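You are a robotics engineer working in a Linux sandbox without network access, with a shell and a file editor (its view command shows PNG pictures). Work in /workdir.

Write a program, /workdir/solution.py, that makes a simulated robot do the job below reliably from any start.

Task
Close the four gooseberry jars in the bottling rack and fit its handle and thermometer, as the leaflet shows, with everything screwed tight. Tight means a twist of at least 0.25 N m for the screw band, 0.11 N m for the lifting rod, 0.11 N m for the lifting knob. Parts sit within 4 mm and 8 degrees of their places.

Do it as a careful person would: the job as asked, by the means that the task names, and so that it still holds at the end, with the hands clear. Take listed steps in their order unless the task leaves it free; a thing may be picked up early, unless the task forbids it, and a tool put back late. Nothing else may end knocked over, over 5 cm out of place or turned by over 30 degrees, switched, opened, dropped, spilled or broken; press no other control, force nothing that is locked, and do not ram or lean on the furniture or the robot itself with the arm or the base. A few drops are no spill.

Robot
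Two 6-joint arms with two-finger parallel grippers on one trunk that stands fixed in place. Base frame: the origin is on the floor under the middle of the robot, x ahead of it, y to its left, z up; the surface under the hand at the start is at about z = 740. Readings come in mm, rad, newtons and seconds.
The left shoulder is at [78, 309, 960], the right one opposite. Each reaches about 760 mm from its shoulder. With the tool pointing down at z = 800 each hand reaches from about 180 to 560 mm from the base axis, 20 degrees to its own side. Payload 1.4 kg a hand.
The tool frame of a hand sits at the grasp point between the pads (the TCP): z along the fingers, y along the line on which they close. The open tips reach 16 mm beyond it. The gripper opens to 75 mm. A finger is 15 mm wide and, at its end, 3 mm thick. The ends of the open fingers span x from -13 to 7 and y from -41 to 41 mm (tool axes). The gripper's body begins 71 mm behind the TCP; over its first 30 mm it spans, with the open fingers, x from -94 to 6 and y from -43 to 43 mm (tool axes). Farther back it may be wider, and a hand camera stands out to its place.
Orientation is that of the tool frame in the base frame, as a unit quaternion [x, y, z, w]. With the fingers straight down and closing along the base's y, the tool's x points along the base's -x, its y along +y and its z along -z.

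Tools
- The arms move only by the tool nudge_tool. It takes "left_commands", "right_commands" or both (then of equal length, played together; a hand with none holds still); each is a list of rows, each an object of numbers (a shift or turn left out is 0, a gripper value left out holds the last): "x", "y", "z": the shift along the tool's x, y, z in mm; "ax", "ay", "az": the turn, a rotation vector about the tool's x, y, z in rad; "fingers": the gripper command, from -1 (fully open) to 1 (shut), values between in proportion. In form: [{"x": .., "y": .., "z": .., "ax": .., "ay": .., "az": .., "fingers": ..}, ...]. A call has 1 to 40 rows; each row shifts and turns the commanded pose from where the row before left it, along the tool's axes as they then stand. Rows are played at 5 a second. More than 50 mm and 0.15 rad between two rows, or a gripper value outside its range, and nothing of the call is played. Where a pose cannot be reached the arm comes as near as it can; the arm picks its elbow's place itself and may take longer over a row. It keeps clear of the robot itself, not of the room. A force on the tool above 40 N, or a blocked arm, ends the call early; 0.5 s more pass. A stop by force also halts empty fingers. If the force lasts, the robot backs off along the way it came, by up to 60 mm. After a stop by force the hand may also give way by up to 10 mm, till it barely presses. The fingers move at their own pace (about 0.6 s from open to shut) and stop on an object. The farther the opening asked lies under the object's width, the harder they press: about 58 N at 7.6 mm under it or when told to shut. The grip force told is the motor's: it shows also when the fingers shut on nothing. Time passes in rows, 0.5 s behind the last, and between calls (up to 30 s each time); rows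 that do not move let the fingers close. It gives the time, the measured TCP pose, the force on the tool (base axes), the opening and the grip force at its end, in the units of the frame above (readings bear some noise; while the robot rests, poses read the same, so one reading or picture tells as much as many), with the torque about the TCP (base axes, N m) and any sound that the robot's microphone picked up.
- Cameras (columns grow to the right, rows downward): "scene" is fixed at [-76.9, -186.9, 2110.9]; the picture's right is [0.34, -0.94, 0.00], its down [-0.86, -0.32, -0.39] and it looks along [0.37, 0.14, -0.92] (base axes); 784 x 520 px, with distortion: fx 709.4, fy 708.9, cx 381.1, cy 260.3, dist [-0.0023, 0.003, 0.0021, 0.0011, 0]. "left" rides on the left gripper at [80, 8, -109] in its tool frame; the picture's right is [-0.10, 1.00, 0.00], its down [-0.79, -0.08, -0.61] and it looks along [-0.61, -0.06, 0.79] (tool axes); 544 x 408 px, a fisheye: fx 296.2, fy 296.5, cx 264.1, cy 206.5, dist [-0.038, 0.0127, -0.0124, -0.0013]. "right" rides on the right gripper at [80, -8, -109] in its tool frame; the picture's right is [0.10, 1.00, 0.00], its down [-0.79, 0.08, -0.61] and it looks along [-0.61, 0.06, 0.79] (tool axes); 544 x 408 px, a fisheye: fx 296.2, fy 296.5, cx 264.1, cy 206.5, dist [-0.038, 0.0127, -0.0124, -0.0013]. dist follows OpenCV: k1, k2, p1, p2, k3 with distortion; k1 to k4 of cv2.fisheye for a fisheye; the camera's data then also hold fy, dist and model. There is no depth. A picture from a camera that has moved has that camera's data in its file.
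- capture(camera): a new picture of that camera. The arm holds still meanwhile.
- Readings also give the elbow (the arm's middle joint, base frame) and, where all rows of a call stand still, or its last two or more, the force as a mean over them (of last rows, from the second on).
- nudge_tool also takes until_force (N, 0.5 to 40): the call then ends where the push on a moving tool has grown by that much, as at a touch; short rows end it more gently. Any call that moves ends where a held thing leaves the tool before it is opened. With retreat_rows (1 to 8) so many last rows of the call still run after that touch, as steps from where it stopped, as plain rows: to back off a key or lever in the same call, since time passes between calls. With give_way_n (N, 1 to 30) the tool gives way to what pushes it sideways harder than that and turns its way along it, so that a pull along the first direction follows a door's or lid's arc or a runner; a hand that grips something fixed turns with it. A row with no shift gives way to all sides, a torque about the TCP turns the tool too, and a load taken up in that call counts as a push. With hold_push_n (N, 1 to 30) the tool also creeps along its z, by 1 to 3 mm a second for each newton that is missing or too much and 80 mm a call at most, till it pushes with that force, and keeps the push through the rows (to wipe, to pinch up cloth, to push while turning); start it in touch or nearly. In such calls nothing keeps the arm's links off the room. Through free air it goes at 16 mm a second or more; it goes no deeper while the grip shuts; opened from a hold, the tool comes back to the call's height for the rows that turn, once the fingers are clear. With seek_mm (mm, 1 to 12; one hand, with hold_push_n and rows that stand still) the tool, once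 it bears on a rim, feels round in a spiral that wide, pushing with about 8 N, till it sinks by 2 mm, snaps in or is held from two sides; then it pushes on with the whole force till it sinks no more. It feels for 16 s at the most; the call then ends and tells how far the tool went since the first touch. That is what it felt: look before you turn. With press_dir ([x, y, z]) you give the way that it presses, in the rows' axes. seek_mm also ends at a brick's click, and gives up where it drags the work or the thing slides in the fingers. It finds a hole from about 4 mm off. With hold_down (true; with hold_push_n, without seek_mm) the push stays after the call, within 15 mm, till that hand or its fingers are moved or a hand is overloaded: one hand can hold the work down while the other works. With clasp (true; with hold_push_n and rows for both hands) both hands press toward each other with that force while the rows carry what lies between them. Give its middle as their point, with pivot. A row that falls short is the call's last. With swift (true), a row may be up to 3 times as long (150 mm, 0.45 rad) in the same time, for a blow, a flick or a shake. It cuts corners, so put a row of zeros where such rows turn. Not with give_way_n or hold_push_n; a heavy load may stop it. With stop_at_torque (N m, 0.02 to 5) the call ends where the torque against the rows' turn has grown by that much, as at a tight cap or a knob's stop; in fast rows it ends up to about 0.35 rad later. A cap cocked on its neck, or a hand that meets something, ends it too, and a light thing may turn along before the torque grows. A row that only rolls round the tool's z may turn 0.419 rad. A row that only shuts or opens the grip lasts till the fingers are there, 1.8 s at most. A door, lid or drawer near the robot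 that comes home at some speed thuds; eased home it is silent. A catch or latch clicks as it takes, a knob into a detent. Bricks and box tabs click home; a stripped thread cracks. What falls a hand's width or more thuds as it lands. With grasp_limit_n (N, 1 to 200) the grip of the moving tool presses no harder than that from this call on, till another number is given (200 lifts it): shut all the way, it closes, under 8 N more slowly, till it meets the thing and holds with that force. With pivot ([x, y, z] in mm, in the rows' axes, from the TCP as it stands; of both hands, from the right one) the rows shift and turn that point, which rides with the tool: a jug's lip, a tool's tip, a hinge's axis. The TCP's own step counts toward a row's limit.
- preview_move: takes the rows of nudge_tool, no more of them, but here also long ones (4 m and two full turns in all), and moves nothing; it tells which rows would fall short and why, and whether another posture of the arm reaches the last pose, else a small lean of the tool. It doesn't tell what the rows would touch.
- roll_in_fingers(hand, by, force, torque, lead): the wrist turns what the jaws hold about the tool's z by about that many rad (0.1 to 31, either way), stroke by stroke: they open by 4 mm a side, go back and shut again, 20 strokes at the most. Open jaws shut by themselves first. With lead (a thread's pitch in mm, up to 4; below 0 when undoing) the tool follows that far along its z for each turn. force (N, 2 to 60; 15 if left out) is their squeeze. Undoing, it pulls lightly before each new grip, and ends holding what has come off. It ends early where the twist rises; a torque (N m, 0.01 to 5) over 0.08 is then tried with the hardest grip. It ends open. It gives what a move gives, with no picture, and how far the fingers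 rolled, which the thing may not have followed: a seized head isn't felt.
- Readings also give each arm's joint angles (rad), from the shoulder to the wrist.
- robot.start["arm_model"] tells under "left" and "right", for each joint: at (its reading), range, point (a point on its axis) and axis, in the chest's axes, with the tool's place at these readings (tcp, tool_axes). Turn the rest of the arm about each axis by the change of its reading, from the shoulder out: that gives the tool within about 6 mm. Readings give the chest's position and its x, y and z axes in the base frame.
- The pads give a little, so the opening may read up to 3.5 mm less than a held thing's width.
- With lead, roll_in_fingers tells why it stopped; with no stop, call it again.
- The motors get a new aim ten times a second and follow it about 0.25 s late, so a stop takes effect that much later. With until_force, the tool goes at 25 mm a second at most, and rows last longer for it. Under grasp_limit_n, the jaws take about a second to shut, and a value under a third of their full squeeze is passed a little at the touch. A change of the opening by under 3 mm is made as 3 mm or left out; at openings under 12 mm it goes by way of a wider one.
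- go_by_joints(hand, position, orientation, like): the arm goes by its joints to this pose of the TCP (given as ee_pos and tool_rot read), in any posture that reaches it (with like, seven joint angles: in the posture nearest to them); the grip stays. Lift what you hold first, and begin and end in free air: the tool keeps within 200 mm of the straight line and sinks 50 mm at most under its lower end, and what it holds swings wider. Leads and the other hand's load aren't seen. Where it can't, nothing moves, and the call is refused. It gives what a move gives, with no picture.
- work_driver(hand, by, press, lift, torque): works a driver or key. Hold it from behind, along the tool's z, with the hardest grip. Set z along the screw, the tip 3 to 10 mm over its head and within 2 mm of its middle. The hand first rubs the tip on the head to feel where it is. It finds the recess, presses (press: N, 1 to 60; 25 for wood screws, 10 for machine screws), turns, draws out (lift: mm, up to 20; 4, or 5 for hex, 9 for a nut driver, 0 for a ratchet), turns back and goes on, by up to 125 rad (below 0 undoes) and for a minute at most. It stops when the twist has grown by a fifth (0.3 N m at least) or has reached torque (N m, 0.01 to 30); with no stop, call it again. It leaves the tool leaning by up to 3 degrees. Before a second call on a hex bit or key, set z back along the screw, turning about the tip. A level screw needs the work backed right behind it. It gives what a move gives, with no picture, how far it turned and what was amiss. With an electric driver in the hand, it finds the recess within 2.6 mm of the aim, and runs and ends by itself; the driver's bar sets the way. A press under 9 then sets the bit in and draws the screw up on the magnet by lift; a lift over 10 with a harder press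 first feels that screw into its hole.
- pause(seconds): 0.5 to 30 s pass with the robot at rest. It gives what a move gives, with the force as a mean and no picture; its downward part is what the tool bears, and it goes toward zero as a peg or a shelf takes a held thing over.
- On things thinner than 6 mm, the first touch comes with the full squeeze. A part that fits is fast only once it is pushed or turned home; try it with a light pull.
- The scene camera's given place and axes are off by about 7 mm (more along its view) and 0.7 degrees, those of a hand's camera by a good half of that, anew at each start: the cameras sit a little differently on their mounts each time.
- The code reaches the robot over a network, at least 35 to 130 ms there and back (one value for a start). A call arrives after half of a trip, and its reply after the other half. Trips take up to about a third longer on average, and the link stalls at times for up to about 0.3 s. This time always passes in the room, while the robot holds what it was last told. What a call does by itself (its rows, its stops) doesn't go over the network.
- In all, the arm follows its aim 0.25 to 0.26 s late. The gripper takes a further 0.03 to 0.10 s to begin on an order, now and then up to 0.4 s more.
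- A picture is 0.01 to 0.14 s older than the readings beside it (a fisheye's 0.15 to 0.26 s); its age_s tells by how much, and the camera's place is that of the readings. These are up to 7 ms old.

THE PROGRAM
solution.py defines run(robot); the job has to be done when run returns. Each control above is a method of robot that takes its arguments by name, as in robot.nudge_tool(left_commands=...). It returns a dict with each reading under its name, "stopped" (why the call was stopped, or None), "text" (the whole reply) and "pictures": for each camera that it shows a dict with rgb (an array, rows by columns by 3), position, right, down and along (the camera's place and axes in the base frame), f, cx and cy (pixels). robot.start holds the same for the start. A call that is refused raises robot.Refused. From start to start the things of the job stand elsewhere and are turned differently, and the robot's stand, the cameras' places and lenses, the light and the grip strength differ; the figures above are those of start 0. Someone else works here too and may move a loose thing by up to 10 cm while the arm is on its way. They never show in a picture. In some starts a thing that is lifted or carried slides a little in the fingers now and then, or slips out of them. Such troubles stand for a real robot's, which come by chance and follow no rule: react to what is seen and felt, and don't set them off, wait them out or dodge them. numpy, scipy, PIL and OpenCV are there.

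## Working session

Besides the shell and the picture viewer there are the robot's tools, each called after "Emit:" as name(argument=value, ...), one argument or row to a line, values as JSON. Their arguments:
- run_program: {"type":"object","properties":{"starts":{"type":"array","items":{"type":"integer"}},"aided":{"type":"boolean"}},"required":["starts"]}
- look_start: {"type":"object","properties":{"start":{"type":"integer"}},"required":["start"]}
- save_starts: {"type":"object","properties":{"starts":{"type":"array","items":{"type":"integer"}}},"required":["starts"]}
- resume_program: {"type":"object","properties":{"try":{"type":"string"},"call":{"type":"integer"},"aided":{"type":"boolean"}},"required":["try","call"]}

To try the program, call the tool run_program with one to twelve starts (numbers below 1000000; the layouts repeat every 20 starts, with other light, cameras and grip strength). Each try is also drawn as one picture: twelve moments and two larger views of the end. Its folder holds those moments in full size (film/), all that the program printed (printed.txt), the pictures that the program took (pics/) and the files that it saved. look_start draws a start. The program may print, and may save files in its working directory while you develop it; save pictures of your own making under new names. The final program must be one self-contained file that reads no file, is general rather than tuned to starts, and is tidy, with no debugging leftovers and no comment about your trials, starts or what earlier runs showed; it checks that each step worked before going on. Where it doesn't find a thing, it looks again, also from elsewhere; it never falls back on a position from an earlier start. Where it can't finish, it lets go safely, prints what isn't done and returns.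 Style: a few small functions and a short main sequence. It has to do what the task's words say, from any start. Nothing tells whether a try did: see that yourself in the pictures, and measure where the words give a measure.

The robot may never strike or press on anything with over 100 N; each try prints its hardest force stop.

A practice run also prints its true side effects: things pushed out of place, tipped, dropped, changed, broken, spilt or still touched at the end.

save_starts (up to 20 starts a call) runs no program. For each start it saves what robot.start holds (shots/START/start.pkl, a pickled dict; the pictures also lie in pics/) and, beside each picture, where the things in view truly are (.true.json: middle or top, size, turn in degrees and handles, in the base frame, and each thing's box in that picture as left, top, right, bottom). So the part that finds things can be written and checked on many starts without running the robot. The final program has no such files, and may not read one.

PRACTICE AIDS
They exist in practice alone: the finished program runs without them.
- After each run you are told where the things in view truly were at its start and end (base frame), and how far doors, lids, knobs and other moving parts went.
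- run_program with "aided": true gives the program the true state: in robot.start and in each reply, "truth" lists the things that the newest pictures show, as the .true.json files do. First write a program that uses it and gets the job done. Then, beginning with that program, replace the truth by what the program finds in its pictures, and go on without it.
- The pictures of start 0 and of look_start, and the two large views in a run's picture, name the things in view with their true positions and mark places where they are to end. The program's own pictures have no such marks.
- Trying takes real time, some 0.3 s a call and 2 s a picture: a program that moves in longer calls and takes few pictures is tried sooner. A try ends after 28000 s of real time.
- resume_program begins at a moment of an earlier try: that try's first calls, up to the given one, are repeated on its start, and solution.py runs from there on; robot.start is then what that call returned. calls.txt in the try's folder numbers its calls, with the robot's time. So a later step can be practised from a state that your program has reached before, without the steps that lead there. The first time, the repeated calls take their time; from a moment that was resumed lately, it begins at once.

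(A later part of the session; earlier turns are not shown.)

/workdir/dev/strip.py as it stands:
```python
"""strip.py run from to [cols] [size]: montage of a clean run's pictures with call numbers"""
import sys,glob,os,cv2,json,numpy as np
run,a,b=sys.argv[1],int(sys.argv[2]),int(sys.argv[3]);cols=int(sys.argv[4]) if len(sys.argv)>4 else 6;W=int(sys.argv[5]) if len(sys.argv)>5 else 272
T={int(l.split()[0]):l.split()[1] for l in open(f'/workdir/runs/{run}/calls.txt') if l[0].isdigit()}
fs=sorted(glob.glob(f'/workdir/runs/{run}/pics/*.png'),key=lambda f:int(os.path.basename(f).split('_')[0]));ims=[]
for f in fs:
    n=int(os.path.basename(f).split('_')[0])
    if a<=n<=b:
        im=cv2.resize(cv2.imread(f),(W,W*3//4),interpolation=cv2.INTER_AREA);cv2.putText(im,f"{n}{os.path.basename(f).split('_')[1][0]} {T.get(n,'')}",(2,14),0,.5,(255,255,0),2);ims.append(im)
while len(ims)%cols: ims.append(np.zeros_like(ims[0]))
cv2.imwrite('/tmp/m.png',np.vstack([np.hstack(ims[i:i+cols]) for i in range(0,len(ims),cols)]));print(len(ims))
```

View /tmp/m127.png

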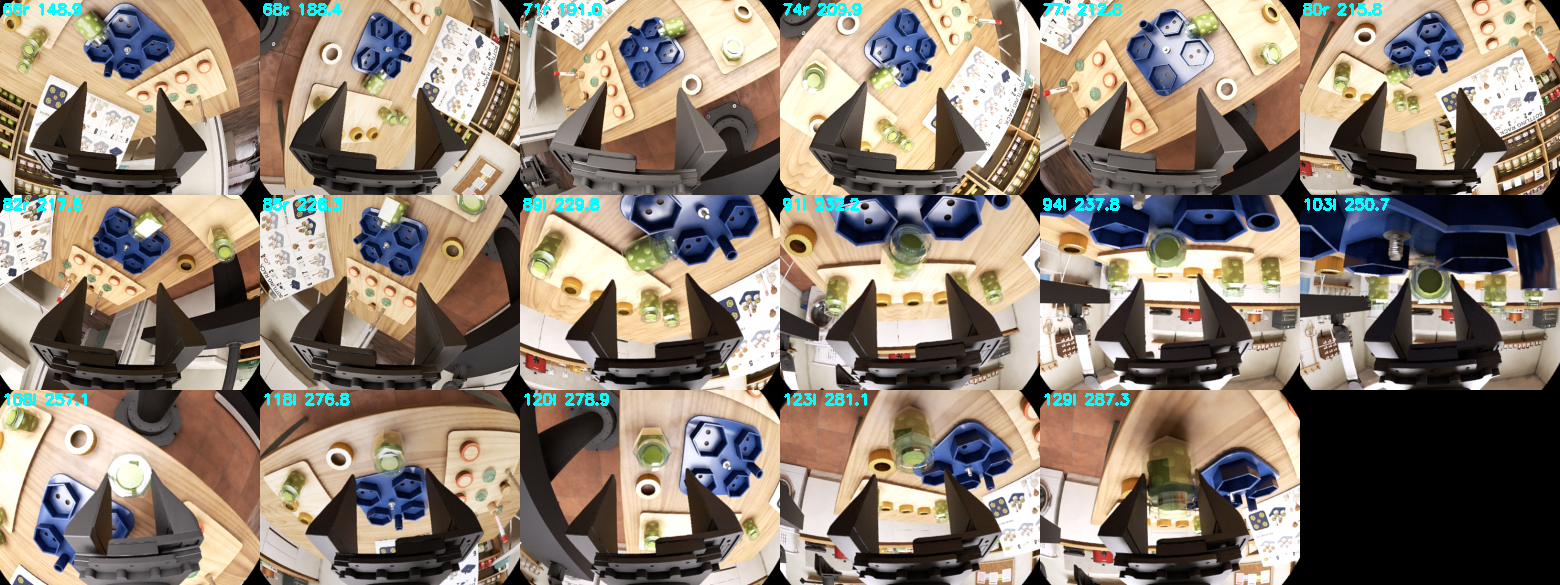

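View /tmp/m122.png

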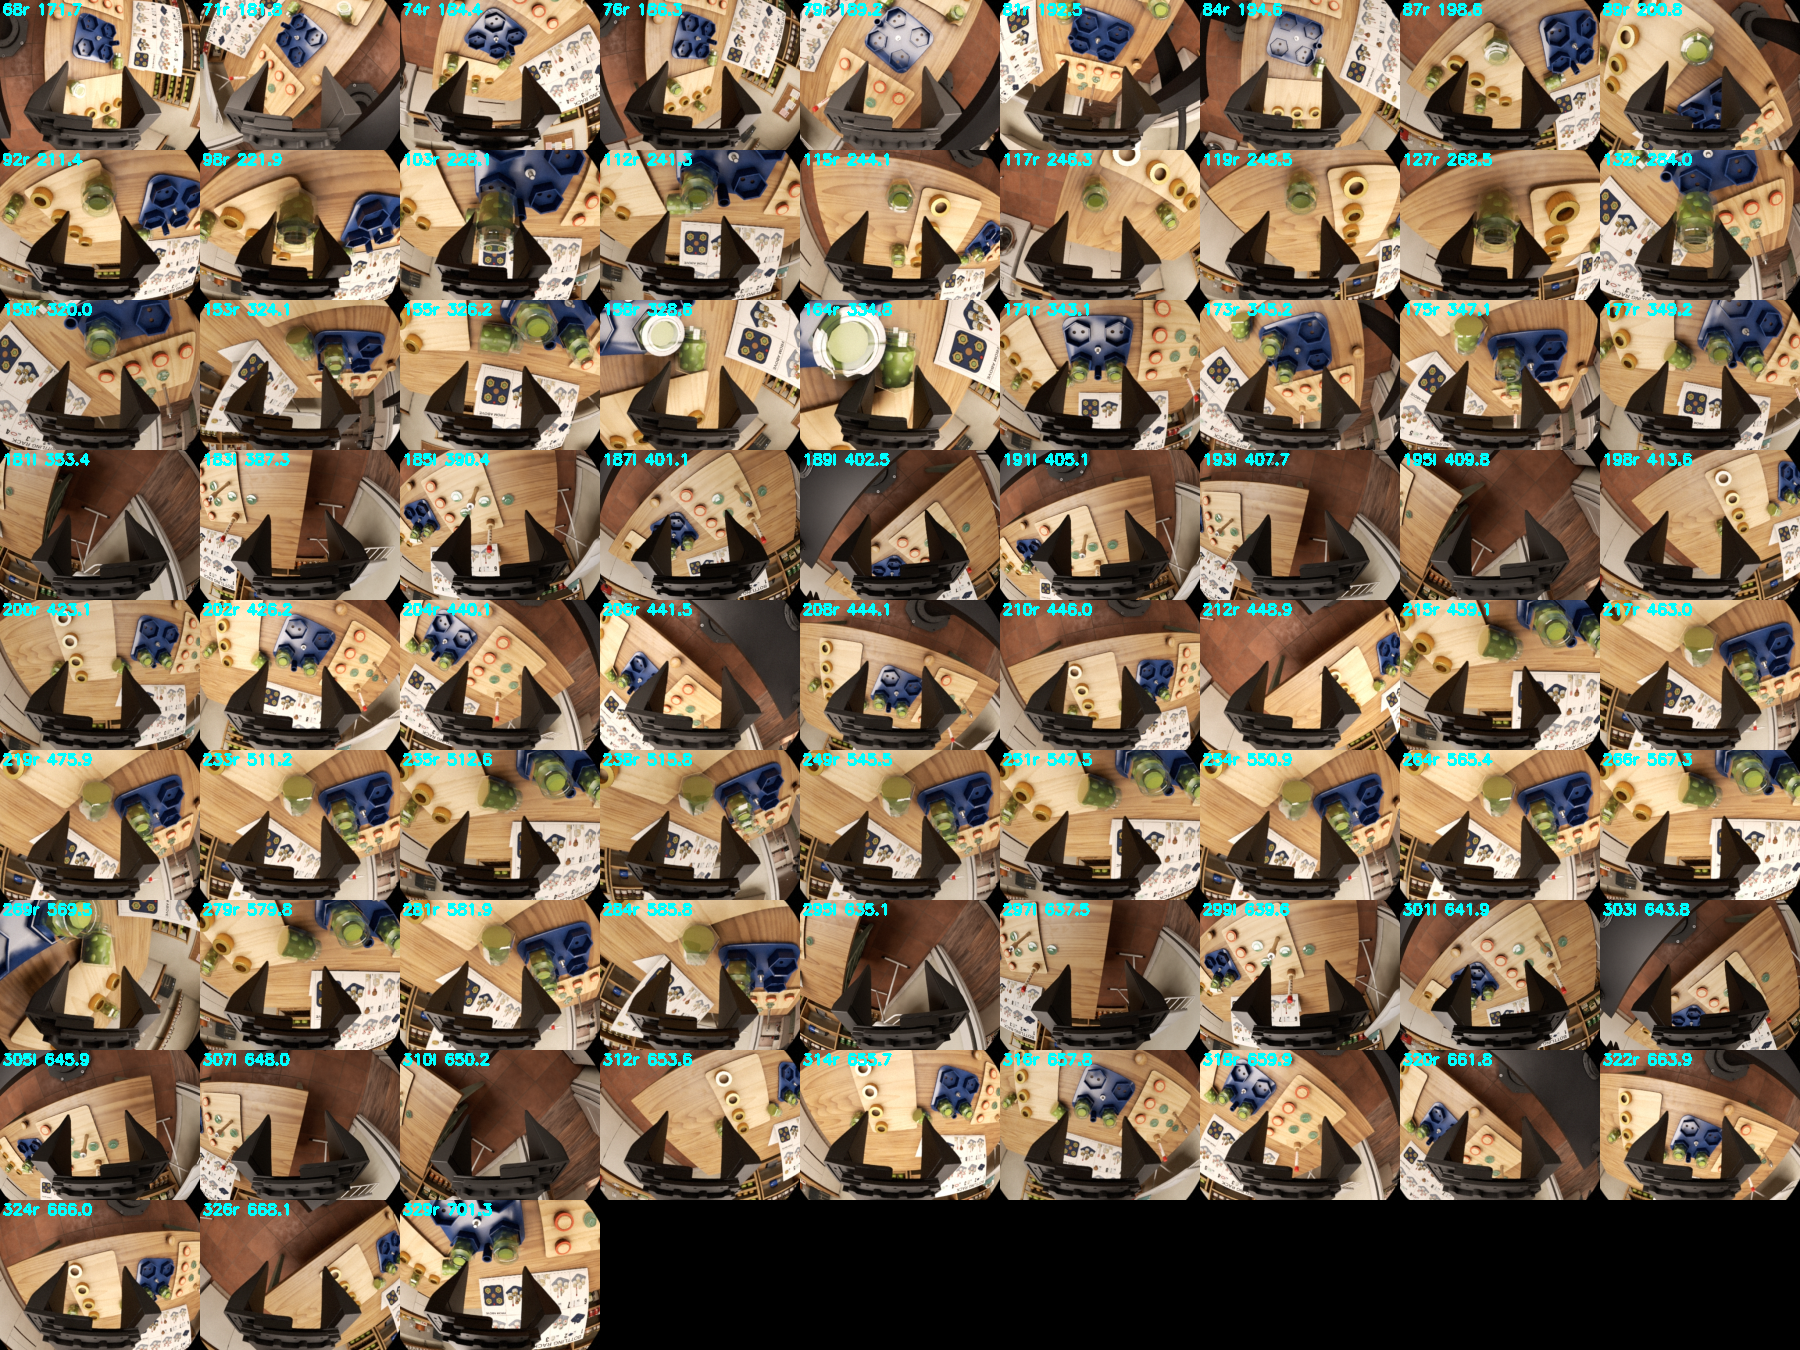

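```bash
cd /workdir && python dev/strip.py 071_start127 116 175 5 320 && cp /tmp/m.png /tmp/m127.png; ls runs/071_start127/pics/*.png | sed 's/.*\///' | awk -F_ '$1>80 && $1<180' | tr '\n' ' '; echo; grep -n "" runs/071_start127/calls.txt | sed -n 60,140p | awk '{printf "%s:%s:%s ", $1,$2,substr($4,1,3)}'; cat src/b_arm.py
```

```text
25
082_right.png 085_right.png 089_left.png 091_left.png 094_left.png 103_left.png 108_left.png 118_left.png 120_left.png 123_left.png 129_left.png 136_left.png 138_left.png 140_left.png 142_left.png 145_left.png 147_left.png 149_left.png 151_left.png 153_left.png 155_left.png 157_left.png 160_left.png 162_right.png 164_right.png 166_right.png 168_right.png 170_right.png 172_right.png 174_right.png 177_right.png 
60:60:131.2:cap 61:61:138.5:nud 62:62:138.6:cap 63:63:145.5:nud 64:64:145.6:cap 65:65:148.8:nud 66:66:148.9:cap 67:67:183.5:nud 68:68:188.4:nud 69:69:188.5:cap 70:70:190.9:nud 71:71:191.0:cap 72:72:208.7:nud 73:73:208.8:cap 74:74:209.9:nud 75:75:210.8:nud 76:76:211.8:nud 77:77:212.8:nud 78:78:213.8:nud 79:79:214.8:nud 80:80:215.8:nud 81:81:217.5:nud 82:82:217.6:cap 83:83:218.7:nud 84:84:219.7:nud 85:85:226.3:nud 86:86:226.4:cap 87:87:227.4:nud 88:88:228.4:nud 89:89:229.8:nud 90:90:231.0:nud 91:91:232.2:nud 92:92:233.2:nud 93:93:234.6:nud 94:94:237.8:nud 95:95:237.9:cap 96:96:241.3:nud 97:97:241.4:cap 98:98:246.0:nud 99:99:246.1:cap 100:100:247.5:nud 101:101:248.7:nud 102:102:249.7:nud 103:103:250.7:nud 104:104:252.7:nud 105:105:252.8:cap 106:106:253.8:nud 107:107:254.8:nud 108:108:257.1:nud 109:109:259.2:pau 110:110:260.8:nud 111:111:260.9:cap 112:112:263.9:nud 113:113:264.0:cap 114:114:266.8:nud 115:115:266.9:cap 116:116:270.3:nud 117:117:270.4:cap 118:118:276.8:nud 119:119:276.9:cap 120:120:278.9:nud 121:121:279.0:cap 122:122:281.0:nud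 123:123:281.1:cap 124:124:283.1:nud 125:125:283.2:cap 126:126:285.1:nud 127:127:285.2:cap 128:128:287.2:nud 129:129:287.3:cap 130:130:289.3:nud 131:131:289.4:cap 132:132:291.4:nud 133:133:291.5:cap 134:134:293.3:nud 135:135:293.4:cap 136:136:295.4:nud 137:137:295.5:cap 138:138:297.6:nud 139:139:297.6:cap 140:140:299.7:nud 

# ---------------------------------------------------------------- arms

JOINTS = [0, 1, 3, 4, 5, 6]
PLAY = np.radians([0.14, 0.02, 0.02, 0.02, 0.05, 0.02])
DRAG = np.array([1.5, 4, 2, 1.5, 1.5, 1.5]) * 1e-3
STILL = np.array([1.2, 1.5, 2.5, 4, 4, 4]) * 1e-3
ROW_KEYS = ("x", "y", "z", "ax", "ay", "az")
OPEN = 75.0
STRAIGHT, BENT = 0.48, 0.87  # the elbow's limit, and the angle under which the hand swings on after a move

# A chain's errors: joint offsets, the camera's seat, the joints' give under weight, a shift of the whole.
ERROR_MEAN = np.r_[np.radians([0, -1.35, 0, 0, 0, 0]), np.zeros(6), np.radians([0.08, 0.09, 0.52, 0.62]), np.zeros(3)]
ERROR_SPREAD = np.r_[np.radians([0.6, 0.6, 0.6, 3, 2, 2.7]), [0.3] * 3, np.radians([0.22] * 3),
                     np.radians([0.02, 0.03, 0.06, 0.08]), [6.0] * 3]
TIPS = np.array([3.0, 0, 10])


def turns(axis, angles):
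    """Rotation matrices about one axis."""
    cross = np.cross(np.eye(3), axis)
    angles = np.asarray(angles)[..., None, None]
    return np.eye(3) + np.sin(angles) * cross + (1 - np.cos(angles)) * (cross @ cross)


def angle_about(axis, a, b):
    return np.arctan2(np.cross(a, b) @ axis, (a * b).sum(-1) - (a @ axis) * (b @ axis))


def apply(matrices, vectors):
    return (matrices @ vectors[..., None])[..., 0]


class Chain:
    """An arm's kinematics, as read and as they truly are."""

    def __init__(self, start, side):
        model, chest = start["arm_model"][side], np.array(start["chest position"])
        self.rest = np.array(model["at"])[JOINTS]
        self.low, self.high = np.array(model["range"])[JOINTS].T
        self.low[2] = STRAIGHT
        self.points = np.array(model["point"])[JOINTS] + chest
        self.axes = unit(np.array(model["axis"])[JOINTS])
        self.tool = frame(model["tcp"] + chest, squared(np.transpose(model["tool_axes"])))
        self.seat = self.mount = inverse(self.tool) @ camera_pose(start["pictures"][side])
        self.wrist = self.points[4] + self.axes[4] * ((self.points[5] - self.points[4]) @ self.axes[4])
        self.errors = ERROR_MEAN.copy()

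    def links(self, angles):
        """Tool poses, and each joint's place and axis, for one or many postures."""
        axes, origin = np.eye(3), np.zeros(3)
        places, lines = [], []
        for j, (point, axis) in enumerate(zip(self.points, self.axes)):
            place = origin + axes @ point
            axes = axes @ turns(axis, angles[..., j] - self.rest[j])
            origin = place - axes @ point
            places.append(origin + axes @ point)
            lines.append(axes @ axis)
        return frame(origin, axes) @ self.tool, np.stack(places, -2), np.stack(lines, -2)

    def solve(self, poses):
        """Joint angles for one or many tool poses, and how far they keep from their ends (below 0: out of reach)."""
        moved = poses @ inverse(self.tool)
        base, shoulder, elbow, hinge = self.points[:4]
        first, side, fifth, sixth = self.axes[[0, 1, 4, 5]]
        wrist = apply(moved[..., :3, :3], self.wrist) + moved[..., :3, 3]
        swing = angle_about(first, self.wrist - base, wrist - base)
        back = turns(first, -swing)
        wrist, axes = apply(back, wrist - base) + base, back @ moved[..., :3, :3]
        sway = np.arcsin(np.clip((axes @ sixth) @ side, -1, 1)) - np.arcsin(sixth @ side)
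        sway = sway * np.sign(np.cross(fifth, sixth) @ side)
        pitch = angle_about(side, turns(fifth, sway) @ sixth, axes @ sixth)
        roll = angle_about(sixth, fifth, (turns(fifth, -sway) @ turns(side, -pitch) @ axes) @ fifth)
        span = wrist - turns(side, pitch) @ (self.wrist - hinge) - shoulder
        upper, fore = elbow - shoulder, hinge - elbow
        cosine = ((span * span).sum(-1) - upper @ upper - fore @ fore) / (2 * np.sqrt((upper @ upper) * (fore @ fore)))
        bend = np.arccos(np.clip(cosine, -1, 1)) - angle_about(side, upper, fore)
        lift = angle_about(side, upper + turns(side, bend) @ fore, span)
        angles = self.rest + np.stack([swing, lift, bend, pitch - lift - bend, sway, roll], -1)
        angles = wrapped(angles - (self.low + self.high) / 2, 2 * np.pi) + (self.low + self.high) / 2
        return angles, np.minimum(angles - self.low, self.high - angles).min(-1)

    def twist(self, angles, errors):
        """How far the joints truly stand from their readings."""
        tool, places, lines = self.links(angles)
        centres = np.concatenate([(places[..., 1:3, :] + places[..., 2:4, :]) / 2, places[..., 4:, :],
                                  (tool @ [-40, 0, -110, 1])[..., None, :3]], -2)
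        weights = np.array([15, 14, 4.5, 4, 8]) * 1e-3
        twist = np.zeros(angles.shape) + errors[:6]
        for j in range(1, 5):
            lever = weights[j - 1:] @ (centres[..., j - 1:, :] - places[..., j:j + 1, :])
            twist[..., j] += errors[11 + j] * (np.cross(UP, lever) * lines[..., j, :]).sum(-1)
        return twist

    def shift(self, errors):
        """The readings are about right where the hand works, whatever the joints' offsets."""
        return errors[16:] + self.tool[:3, 3] - self.links(self.rest + self.twist(self.rest, errors))[0][:3, 3]

    def true_tool(self, angles, errors=None):
        errors = self.errors if errors is None else errors
        return shifted(self.links(angles + self.twist(angles, errors))[0], self.shift(errors))

    def true_mount(self, errors=None):
        return nudged(frame(TIPS), (self.errors if errors is None else errors)[6:12]) @ shifted(self.seat, -TIPS)

    def readings_for(self, poses):
        """The joint readings at which the tool truly has these poses, and the room left to the joints' ends."""
        angles = self.solve(shifted(poses, -self.shift(self.errors)))[0]
        angles = angles - self.twist(angles, self.errors)
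        reached = np.abs(self.true_tool(angles) - poses)[..., :3, 3].max(-1) < 1
        return angles, np.where(reached, self.solve(self.links(angles)[0])[1], -1)


def line(start, end, step=30.0, swing=6.0):
    """Poses along a straight move, at most step mm and swing degrees apart."""
    whole = gap(start, end)
    count = int(max(np.linalg.norm(whole[:3]) / step, np.degrees(np.linalg.norm(whole[3:])) / swing)) + 1
    return np.array([nudged(start, whole * (i + 1) / count) for i in range(count)])


def grip_command(width):
    return float(np.clip(1 - 2 * width / OPEN, -1, 1))


class Arm:
    """One arm, moved and read in true poses. Its aim leads the joints by their sag and their drag."""

    def __init__(self, robot, side):
        self.robot, self.side, self.chain = robot, side, Chain(robot.start, side)
        self.angles, self.slack, self.sag, self.way = self.chain.rest, np.zeros(6), np.zeros(6), np.zeros(6)
        self.outward, self.tried = np.sign(self.chain.points[0, 1]), []
        self.load = self.hold = self.held = self.clamped = self.unsure = None
        self.note(robot.start)
        self.aim = self.read

    def note(self, reply):
        self.reply = reply
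        self.width, self.force = reply[self.side + "_gripper_width"], np.array(reply[self.side + "_contact_force"])
        self.note_pose(frame(reply[self.side + "_ee_pos"], Rotation.from_quat(reply[self.side + "_tool_rot"]).as_matrix()))

    def note_pose(self, read):
        self.read = read
        self.pass_by(self.chain.solve(read)[0])

    def pass_by(self, angles):
        """Follow the play in the gears as the motors go to new angles."""
        self.slack = np.clip(self.slack - (angles - self.angles), -PLAY, PLAY)
        self.angles = angles

    @property
    def pose(self):
        return self.chain.true_tool(self.angles + self.slack)

    def check_grip(self):
        if abs(self.width - self.clamped) > 3:
            raise Trouble(f"the {self.load.kind.name} has slipped")

    def send(self, rows, **options):
        """Play rows; where the robot has moved the aim itself, take the aim anew from the readings."""
        self.note(self.robot.nudge_tool(**{self.side + "_commands": rows}, **options))
        halted = bool(self.reply["stopped"]) or "out of reach" in self.reply["text"]
        if halted:
            self.aim = self.read
        return not halted

    def rows_to(self, goals):
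        rows = []
        for goal in goals:
            for pose in line(self.aim, goal, 49, 8.4):
                step = inverse(self.aim) @ pose
                rows.append(dict(zip(ROW_KEYS, np.r_[step[:3, 3], turn_of(step)].tolist())))
                self.aim = pose
        return rows

    def follow_angles(self, postures, width=None, rest=0, **options):
        """Go through postures, a row each; False if the robot stopped short."""
        aims = []
        for last, posture in zip([self.angles + self.slack, *postures], postures):
            self.way = np.where(np.abs(posture - last) > STILL, np.sign(posture - last), self.way)
            aims.append(posture + self.sag + self.way * (DRAG + PLAY))
        elbows = np.minimum(np.vstack([self.angles, postures])[-8:, 2], BENT)
        rest += int(min(35 * np.ptp(elbows), 10)) if rest else 0
        rows = self.rows_to(self.chain.links(np.array(aims))[0]) + [{"x": 0.0} for _ in range(rest)]
        if width is not None:
            rows[0]["fingers"] = grip_command(width)
        for angles in postures[:-1] if np.abs(postures[-1] - self.angles).max() > 0.1 else ():
            self.pass_by(angles)
        return all(self.send(rows[i:i + 40], **options) for i in range(0, len(rows), 40))

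    def postures(self, poses):
        angles, room = self.chain.readings_for(np.asarray(poses))
        if room.min() < -0.02:
            raise Trouble(f"the {self.side} hand cannot reach {np.round(poses[-1][:3, 3])}")
        return angles

    def follow(self, poses, **options):
        return self.follow_angles(self.postures(poses), **options)

    def glide(self, pose, step=30.0, **options):
        """Move in a straight line."""
        return self.follow(line(self.pose, pose, step), **options)

    def swing_path(self, start, end):
        """Postures from one to another, easing in and out."""
        poses = self.chain.links(np.linspace(start, end, 5))[0]
        steps = np.array([gap(a, b) for a, b in zip(poses, poses[1:])])
        count = int(max(np.linalg.norm(steps[:, :3], axis=1).sum() / 36, np.linalg.norm(steps[:, 3:], axis=1).sum() / 0.115)) + 2
        pace = np.minimum(np.minimum(np.arange(count) + 0.6, count - 0.4 - np.arange(count)), 1.5)
        return start + np.cumsum(pace)[:, None] / pace.sum() * (end - start)

    def swing(self, pose, **options):
        """Move by the joints."""
        return self.follow_angles(self.swing_path(self.angles, self.postures([pose])[0]), **options)

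    def trim(self):
        """In free air: learn the sag from how far the joints trail their aim."""
        trail = self.chain.solve(self.aim)[0] - self.angles - self.slack - self.way * (DRAG + PLAY)
        self.sag = np.clip((self.sag + trail) / 2, -0.06, 0.06)

    def settle(self, pose, within=0.7, tries=5):
        """Correct the aim till the hand rests at a pose in free air; small errors of the wrist are left to the big joints."""
        for _ in range(tries):
            miss = gap(self.pose, pose)
            if np.linalg.norm(miss[:3]) < within and np.linalg.norm(miss[3:]) < 0.015:
                break
            self.trim()
            now = self.angles + self.slack
            tool, places, lines = self.chain.links(now)
            sweep = np.cross(lines, tool[:3, 3] - places).T
            move = self.postures([pose])[0] - now
            spared = np.where(np.abs(move[3:]) < 0.006, move[3:], 0)
            self.follow_angles([now + move + np.r_[np.linalg.solve(sweep[:, :3], sweep[:, 3:] @ spared), -spared]], rest=1)

    def lower(self, poses):
        """Go through poses in free air and correct the aim at each: joints that are on the move follow best."""
        for pose in poses:
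            for _ in range(2):
                self.trim()
                self.glide(pose, step=7, rest=1)
                if self.pose[2, 3] < pose[2, 3] + 7:
                    break
            else:
                self.glide(over(self.pose, 25), step=10, rest=1)
                raise Blocked(f"the {self.side} hand has met something on its way down")
        self.trim()

    def shape(self, width=OPEN):
        """Points over the hand and what it holds."""
        return np.vstack([hand_shape(self.width), carry(self.held, self.load.kind.hull)]) if self.load else hand_shape(width)

    def grip(self, width, **options):
        """Set the fingers and wait for them."""
        self.send([{"fingers": grip_command(width)}, {"x": 0.0}], **options)

    def wait(self, seconds):
        self.note(self.robot.pause(seconds=seconds))

    def look(self):
        picture = self.robot.capture(camera=self.side)["pictures"][self.side]
        self.note_pose(camera_pose(picture) @ inverse(self.chain.mount))
        view = View(picture, self.chain, self.angles + self.slack)
        hide_hand(view, self.width)
        return view
```

View /tmp/m127.png

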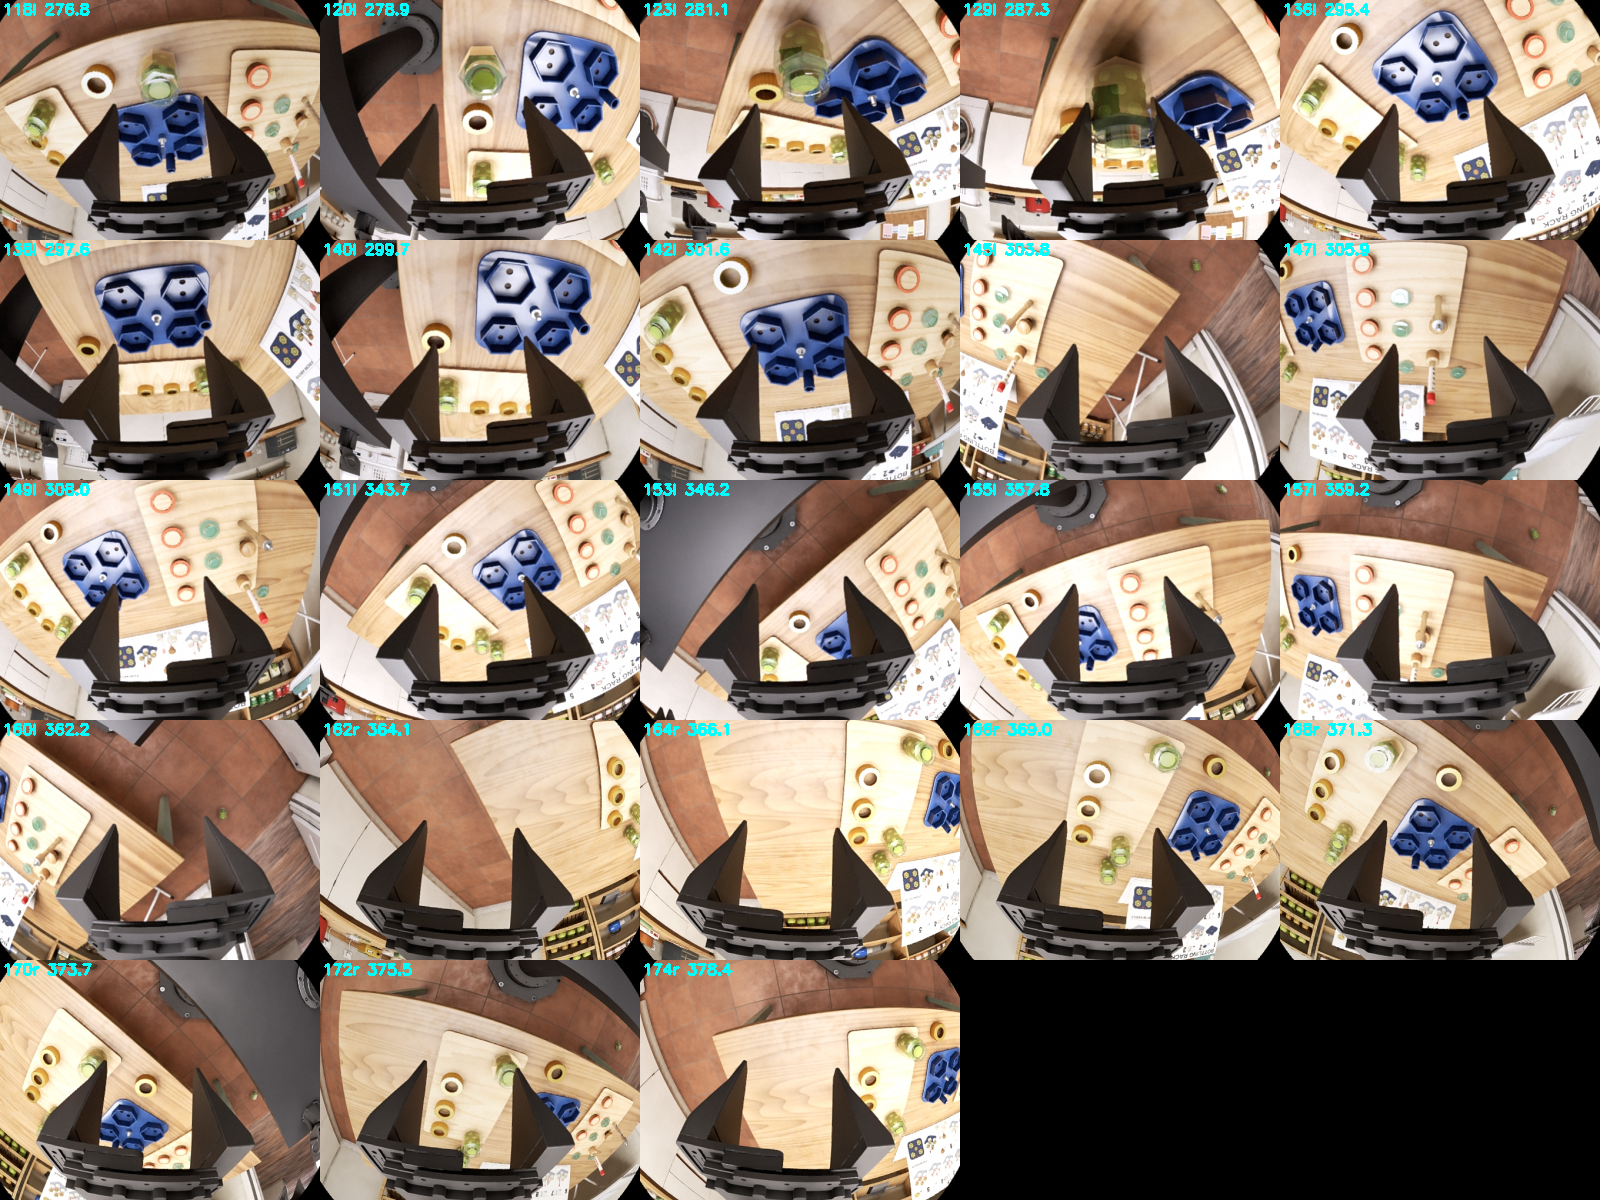

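```bash
cd /workdir && cat src/f_find.py | sed -n 150,370p; cat src/e_parts.py
```

```text
    total = np.zeros(len(shifts))
    for view in views:
        edges = kind.outline(carry(inverse(pose), view.eye))[::every]
        middle = carry(pose, edges.points.mean(0))
        pitch = max(view.focal[0] / np.linalg.norm(middle - view.eye), 0.8)
        moves = (view.pixels(middle + shifts) - view.pixels(middle)) / pitch
        half = np.ceil(np.abs(moves).max(0)) + 2
        grid = pitch * table_grid(1, 0, (0, 0), half)[..., :2]
        pixels, normals = edges.drawn(view, pose)
        weights = np.minimum(2.8 / crowding(pixels / pitch, normals), every) / kind.size
        scores = np.tensordot(sample(view.grain, pixels + grid[:, :, None]), doubled(normals) * weights[:, None])
        scores -= 0.12 * view.shows(pixels) @ weights
        if kind is JAR:
            scores += 0.25 * green_contrast(view, pose, grid)
        if kind is THERMOMETER:
            scores -= 0.2 * np.maximum(1 - 6 * redness(view, view.pixels(carry(pose, kind.middle * UP)) + grid)[..., 0], 0)
        total = total + sample(np.float32(maximum_filter(scores, 3)), (moves + half)[:, ::-1])
    return total / max(len(views), 1)


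def likeness(views, kind, pose):
    return slide(views, kind, pose)[0]


def plainness(views, kind, pose):
    """How sure it is that the views show a part at a pose: its edges run the right way and lie in the right place."""
    share = fit_pose(views, pose, kind.outline, [0.3] * 6, (2,), kind.middle * UP).share
    return np.sqrt(max(likeness(views, kind, pose), 0) * share)


def attitudes(lean, lying=40):
    """Ways to stand or lie with this lean."""
    count = 1 if lean % 180 == 0 else lying if 45 < lean < 135 else 10
    return [spin(360 * i / count) @ turn([np.radians(lean), 0, 0]) for i in range(count)]


def resting(kind, axes, place, level):
    """The part's pose with its blob over a place and its lowest point on a level."""
    pose = frame(place - axes @ (kind.middle * UP), axes)
    return shifted(pose, (level - carry(pose, kind.hull)[:, 2].min()) * UP)


SHIFTS = block(np.arange(-14, 15, 2), np.arange(-14, 15, 2), np.arange(-12, 17, 2))
SMALL_SHIFTS = block(*[range(-4, 5, 2)] * 3)
STANDING = [2, 2, 0.5, 0.01, 0.01, 0.01]


def levelled(views, kind, poses):
    """Where a part nearly stands on the table, a board or a puck: its poses, fitted anew as standing there."""
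    standing = {}
    for pose, level in itertools.product(poses, (TABLE, BOARD, PUCK_TOP)[:3 if kind is RING else 2]):
        if abs(level - pose[2, 3]) < 9 and lean(pose) < 35:
            standing.setdefault(level, resting(kind, spin(heading(pose)), carry(pose, kind.middle * UP), level))
    return [fit_pose(views, pose, kind.outline, STANDING, (5, 4, 3, 2, 2)).pose for pose in standing.values()]


def best_shift(views, kind, pose, shifts):
    """The best score and pose of a part among some shifts of a pose."""
    scores = slide(views, kind, pose, shifts, 2)
    return scores.max(), shifted(pose, shifts[scores.argmax()])


def best_of(trials):
    return max(trials, key=lambda trial: trial[0])


def tipped(views, kind, pose):
    """A part's pose, tipped about its middle step by step while the views show it better."""
    best, middle = best_shift(views, kind, pose, SMALL_SHIFTS), frame(kind.length / 2 * UP)
    for step in np.array([11, 11, 11, 5, 5]) * min(1, 70 / kind.length):
        tips = [best[1] @ middle @ frame(axes=turn(np.radians(step) * axis)) @ inverse(middle) for axis in compass(4)]
        best = best_of([best] + [best_shift(views, kind, tip, SMALL_SHIFTS) for tip in tips])
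    return best[1]


def fitted(views, kind, pose):
    """A part's pose, fitted from a rough one."""
    if kind.slender and lean(pose) < 7:
        pose, tilt = shifted(frame(carry(pose, kind.middle * UP)), -kind.middle * UP), 0.01
    else:
        pose, tilt = tipped(views, kind, pose), 8
    return fit_pose(views, pose, kind.outline, [4, 4, 4, tilt, tilt, tilt], (5, 4, 3, 2), kind.middle * UP).pose


def best_match(views, kind, poses):
    """The best score and pose of a part near any of some poses; standing level is the likeliest."""
    if not views:
        return 0, poses[0]
    ranked = [pose for _, pose in sorted((best_shift(views, kind, pose, SHIFTS) for pose in poses), key=lambda trial: -trial[0])]
    leans = [round(lean(pose)) for pose in ranked]
    best = [pose for index, pose in enumerate(ranked) if index < 3 or leans[index] not in leans[:index]]
    poses = [fitted(views, kind, pose) for pose in best]
    trials = [(plainness(views, kind, pose), pose) for pose in poses + levelled(views, kind, sorted(best + poses, key=lean))]
    return max(trials, key=lambda trial: trial[0] * (1.22 if lean(trial[1]) < 0.1 else 1))


def starts(kind, place, level=TABLE + 8):
    """The ways in which a part may rest at a place."""
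    return [resting(kind, axes, place, level) for lean in kind.leans for axes in attitudes(lean)]


class Thing:
    def __init__(self, kind, pose):
        self.kind, self.pose, self.doubts, self.troubles, self.misfit = kind, pose, 0, 0, False

    @property
    def place(self):
        return carry(self.pose, self.kind.middle * UP)

    @property
    def top(self):
        return carry(self.pose, self.kind.hull)[:, 2].max()

    def covers(self, points):
        """How far points are outside the part (below 0: inside)."""
        local = carry(inverse(self.pose), points)[..., None, :]
        radius, bottom, top = self.kind.bulk.T
        out, over = np.hypot(local[..., 0], local[..., 1]) - radius, np.abs(local[..., 2] - (bottom + top) / 2) - (top - bottom) / 2
        return (np.hypot(np.maximum(out, 0), np.maximum(over, 0)) + np.minimum(np.maximum(out, over), 0)).min(-1)

    def crowds(self, kind, place):
        """Whether it leaves no room for a part of a kind to stand at a place."""
        own = self.kind is STANDS.get(kind, [None])[0]
        return not own and np.hypot(*(place - self.place)[:2]) < self.kind.radius + min(kind.radius - 4, 12)


class Leaflet(Thing):
    """A sheet that leans back from the table, with its stand behind it."""

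    def covers(self, points):
        behind, along, up = np.moveaxis(carry(inverse(self.pose), points), -1, 0)
        return np.max([0.47 * up - 0.88 * behind, np.abs(along) - 210, up - 265], 0)

    def crowds(self, kind, place):
        return self.covers(place) < 8


LOW = (roundness, 24, 8, 28)
SEARCHES = {  # where to look, how many places to try, and the limits of the tint there
    RING: ((red_lines, 18, 8, 26), 7, (0.03, -0.2), (1, 1)),
    LID: (LOW, 6, (-1, -0.12), (-0.07, 1)),
    BAND: (LOW, 7, (-0.1, -1), (1, 0.08)),
    JAR: ((greenness, 35, 0, 24), 6, (-1, -1), (0.15, 0.03)),
    THERMOMETER: ((redness, 143, 0, 10), 2, (-9, -9), (9, 9)),
    ROD: ((roundness, 118, 3, 12), 6, (-9, -9), (9, 9)),
    KNOB: (LOW, 10, (-0.08, -0.4), (0.3, 0.12))}


STANDS = {RING: (PUCK, PUCK_TOP), THERMOMETER: (HOLDER, BOARD)}


def in_rack(rack, place):
    return np.abs(carry(inverse(rack), place)[:2]).max() < 88


def find_fallen(views, kind, untried):
    """Scores and guesses for a slender part that has fallen over: the rod makes a grey bar, and the thermometer has a red cap."""
    if kind is ROD:
        guesses = [(strength, place, [frame(place + shift * axis, turn(np.cross(UP, axis) * np.pi / 2))
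                                      for axis in (way, -way) for shift in (-85, -60, -35)]) for strength, place, way in bars(views)]
    else:
        guesses = [(strength, place, [frame(place, axes) @ frame(-kind.middle * UP) for axes in attitudes(lean)])
                   for height, lean in ((15, 90), (45, 75), (75, 60), (105, 42), (132, 18))
                   for strength, place in [cap for cap in places(views, redness, height, 0, 10) if untried(kind, cap[1])][:2]]
    for strength, place, poses in guesses:
        score, pose = best_match(nearest_views(views, place, 4), kind, poses)
        yield score + strength, Thing(kind, pose)


def find_in_rack(views, kind, rack, taken):
    """Scores and guesses for a part that has fallen on a jar or between the jars."""
    for place in carry(rack, block([-47, 0, 47], [-47, 0, 47], [0])):
        tops = [other.top - 6 for other in taken if np.hypot(*(other.place - place)[:2]) < 9 and other.kind is not STUD]
        for level in [max(tops)] if tops else [TABLE + 15, TABLE + 43]:
            near = nearest_views(views, [*place[:2], level] + 10 * UP, 5)
            score, pose = best_match(near, kind, starts(kind, [*place[:2], level] + 0 * UP, level))
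            thing = Thing(kind, pose)
            if score > 0.2 and all(np.linalg.norm(thing.place - other.place) > 25 for other in taken if other.kind is kind):
                yield score, thing


def find_things(views, rack, wanted, taken, ruled_out):
    """The wanted number of each kind, as far as the views show them away from places taken and from false finds.

    Parts of a kind that has gone missing are also looked for where they may have fallen."""
    maps, things = functools.cache(lambda cue: places(views, *cue)), []

    def untried(kind, place):
        return all(np.linalg.norm((place - other.place) * [1, 1, 0.25]) > 12 for other in ruled_out if other.kind is kind) and not any(
            other.crowds(kind, place) for other in taken if other.kind is LEAFLET)

    def vacant(kind, place):
        return untried(kind, place) and not in_rack(rack, place) and not any(other.crowds(kind, place) for other in things + taken)

    def lacking(kind):
        return sum(thing.kind is kind for thing in things) < wanted[kind]

    def accept(thing, test):
        if lacking(thing.kind) and test(thing.kind, thing.place):
            things.append(thing)

    for kind, (cue, tries, low, high) in SEARCHES.items():
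        trials = []
        for strength, place in maps(cue) if wanted[kind] else []:
            near = nearest_views(views, place, 8) if vacant(kind, place) else []
            if near and np.all((low < tint_at(near, place)) & (tint_at(near, place) < high)):
                score, pose = best_match(near[:5], kind, starts(kind, place))
                trials.append((score + strength / 2, Thing(kind, pose), vacant))
                if score > 0.36:
                    accept(*trials[-1][1:])
            if len(trials) == tries or not lacking(kind):
                break
        sure = sum(score > 0.37 for score, _, _ in trials) >= wanted[kind]
        if lacking(kind) and any(other.kind is kind for other in ruled_out) and (kind.slender or not sure):
            fallen = find_fallen(views, kind, untried) if kind.slender else find_in_rack(views, kind, rack, things + taken)
            trials += [(*trial, untried) for trial in fallen]
        for score, thing, test in sorted(trials, key=lambda trial: -trial[0]):
            if score > 0.1:
                accept(thing, test)
        taken = taken + [Thing(HOLDER, thing.pose) for thing in things if thing.kind is kind is THERMOMETER]
    return things


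# ---------------------------------------------------------------- the parts' shapes

ANY = np.zeros(3)
RED = np.array([1, -1, 0.0]) / 1.4


class Kind:
    """A part as a stack of cylinders (radius, bottom, top), with its tint against wood and other marked edges.

    Above the height smooth the stack stands for a rounded shape, of which only the silhouette shows.
    It may be found with any of its leans (degrees); rests tells at which leans it may be let go, and how it then settles.
    A slender part either stands upright or lies, and is easily knocked over."""

    def __init__(self, name, stack, **traits):
        self.name, self.stack = name, np.array(stack, float)
        self.tint, self.marks, self.smooth, self.rests, self.slender = ANY, None, np.inf, {0: 0}, False
        vars(self).update(traits, bulk=np.array(traits.get("bulk", stack), float))
        self.radius, self.length = self.bulk[:, 0].max(), self.bulk[-1, 2]
        self.hull = np.vstack([radius * compass(12) + z * UP for radius, *ends in self.bulk for z in ends])
        self.size = len(self.outline(np.array([100, 0, 200])).points)

    def crosses(self, points, rays):
        """Whether rays from points run into the stack."""
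        radius, bottom, top = self.stack.T[:, :, None]
        square, half = (rays[:, :2] ** 2).sum(1) + 1e-9, (points * rays)[:, :2].sum(1)
        root = half ** 2 - square * ((points[:, :2] ** 2).sum(1) - (radius - 0.1) ** 2)
        side = (-half + np.sqrt(np.maximum(root, 0)) * [[[-1]], [[1]]]) / square
        ends = (np.array([bottom + 0.1, top - 0.1]) - points[:, 2]) / (rays[:, 2] + 1e-9)
        return (np.minimum(side[1], ends.max(0)) > np.maximum(np.maximum(side[0], ends.min(0)), 0) + 1e-6).any(0)

    def outline(self, eye):
        """The edges that show from an eye (in the part's frame)."""
        rows = []
        for radius, bottom, top in self.stack:
            out = compass(int(radius * 1.6) + 8)
            rows += [np.hstack([radius * out + z * UP, np.cross(UP, out), out + up * UP]) for z, up in ((bottom, -1), (top, 1))]
            graze = np.arccos(min(radius / (np.hypot(*eye[:2]) + 1e-9), 1))
            for angle in np.arctan2(eye[1], eye[0]) + np.array([-graze, graze]):
                out = np.array([np.cos(angle), np.sin(angle), 0])
                rows += [np.r_[radius * out + z * UP, UP, out] for z in np.arange(bottom + 2, top - 1, 4 / np.sin(graze + 0.01))]
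        points, along, across = np.split(np.vstack(rows), 3, 1)
        sight = unit(eye - points)
        outer = ~self.crosses(points, -sight)
        edges = Edges(points, along, across, -self.tint * outer[:, None])
        edges = edges[~self.crosses(points, sight) & (outer | (points[:, 2] < self.smooth))]
        return edges + self.marks(eye) if self.marks else edges


def opening(radius, height, change, side=1):
    """Marks for a hole in a part's top (side 1) or bottom (side -1)."""
    edges = circle(height * UP, radius, change, int(radius * 1.6) + 8)
    return lambda eye: edges[:None if side * (eye[2] - height) > 15 else 0]


def flats(eye):
    """Marks for the jar's six sides."""
    edges = hexagon(0 * UP, 26, ANY) + hexagon(48 * UP, 26, ANY)
    edges = edges[facing(edges, eye) > 0]
    out = np.repeat(compass(6), 8, 0)
    corners = Edges(30 * out + np.tile(np.linspace(4, 44, 8), 6)[:, None] * UP, UP, np.cross(UP, out), ANY)
    return edges + corners[(unit(eye * [1, 1, 0]) * out).sum(1) > -0.45]


def neck(eye):
    """Marks for the jar's neck, and for its contents, which show through the glass only from the side."""
    aside, steep = unit(np.cross(UP, eye)), unit(eye - 30 * UP)[2]
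    lines = [(21.8, 55, 68, 4)] + [(22.2, 4, 40, 9)] * int(abs(steep) < 0.75)
    sides = [segment(radius * out + low * UP, radius * out + high * UP, out, ANY, count)
             for radius, low, high, count in lines for out in (aside, -aside)]
    base = circle(4 * UP, 22, ANY, 40)
    return sum(sides, circle(68.8 * UP, 21.6, ANY, 44) + base[(steep < 0.6) & ((eye[2] < 0) | (base.points[:, :2] @ eye[:2] > 0))])


JAR = Kind("jar", [(22, 47.6, 48), (12.8, 48, 61.1)], tint=-RED, marks=neck, bulk=[(28, 0, 48), (21.7, 48, 73)],
           count=4, middle=30, leans=(0, 14, 90, 110), rests={0: 0, 90: 90})
RING = Kind("ring", [(21.9, 0, 3.5)], tint=RED, marks=opening(16.7, 3.5, RED), count=4, middle=2, leans=(0, 25))
LID = Kind("lid", [(20.9, 7.3, 11.2), (11.6, 11.2, 20.8)], tint=-RED, bulk=[(12.5, 0, 7), (21.5, 7, 11), (12, 11, 22)],
           count=4, middle=12, leans=(0, 25))
BAND = Kind("band", [(25.5, 0, 19.5)], marks=opening(14.7, 20.5, BRIGHT), count=4, middle=15, leans=(0, 15))
THERMOMETER = Kind("thermometer", [(6.8, 47.5, 124.3), (8.1, 124.3, 141.4)], bulk=[(6.85, 0, 124.3), (8.1, 124.3, 141.4)],
                   count=1, middle=133, leans=(0,), rests={0: 0, 90: 90}, slender=True)
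ROD = Kind("rod", [(7.9, 0, 14.5), (6, 14.5, 87), (9.85, 87, 109), (3.7, 109, 120.8)], count=1, middle=112, leans=(0,),
           rests={0: 0, 90: 90}, slender=True)
KNOB = Kind("knob", [(10.6, 0, 16), (18.4, 16, 28), (15, 28.3, 30), (11, 28.3, 31.6), (6, 28.3, 33)], smooth=28.1,
            marks=opening(4.2, 0, BRIGHT, -1), count=1, middle=20, leans=(0, 180, 90, 62), rests={0: 0, 90: 90, 105: 90})
KINDS = (JAR, RING, LID, BAND, THERMOMETER, ROD, KNOB)

FLATS = Kind("flats", [(22, 3, 47.5)], marks=flats)
STEM = Kind("stem", [(6.5, 0.5, 47.5), (6.8, 47.5, 122)])
HOLDER = Kind("holder", [(17, 0, 31)], middle=15)
PUCK = Kind("puck", [(19.5, -12, 0), (16, 0, 4)], middle=0)
POCKET = Kind("pocket", [(33, 0, RIM)], middle=14)
TUBE = Kind("sleeve", [(10, 6, 50)], marks=opening(7, 50, BRIGHT), middle=50)
LEAFLET = Kind("leaflet", [(260, 0, 265)], middle=0)
STUD = Kind("stud", [(8, 6, 19.5), (3.7, 19.5, 33)], middle=33)
```

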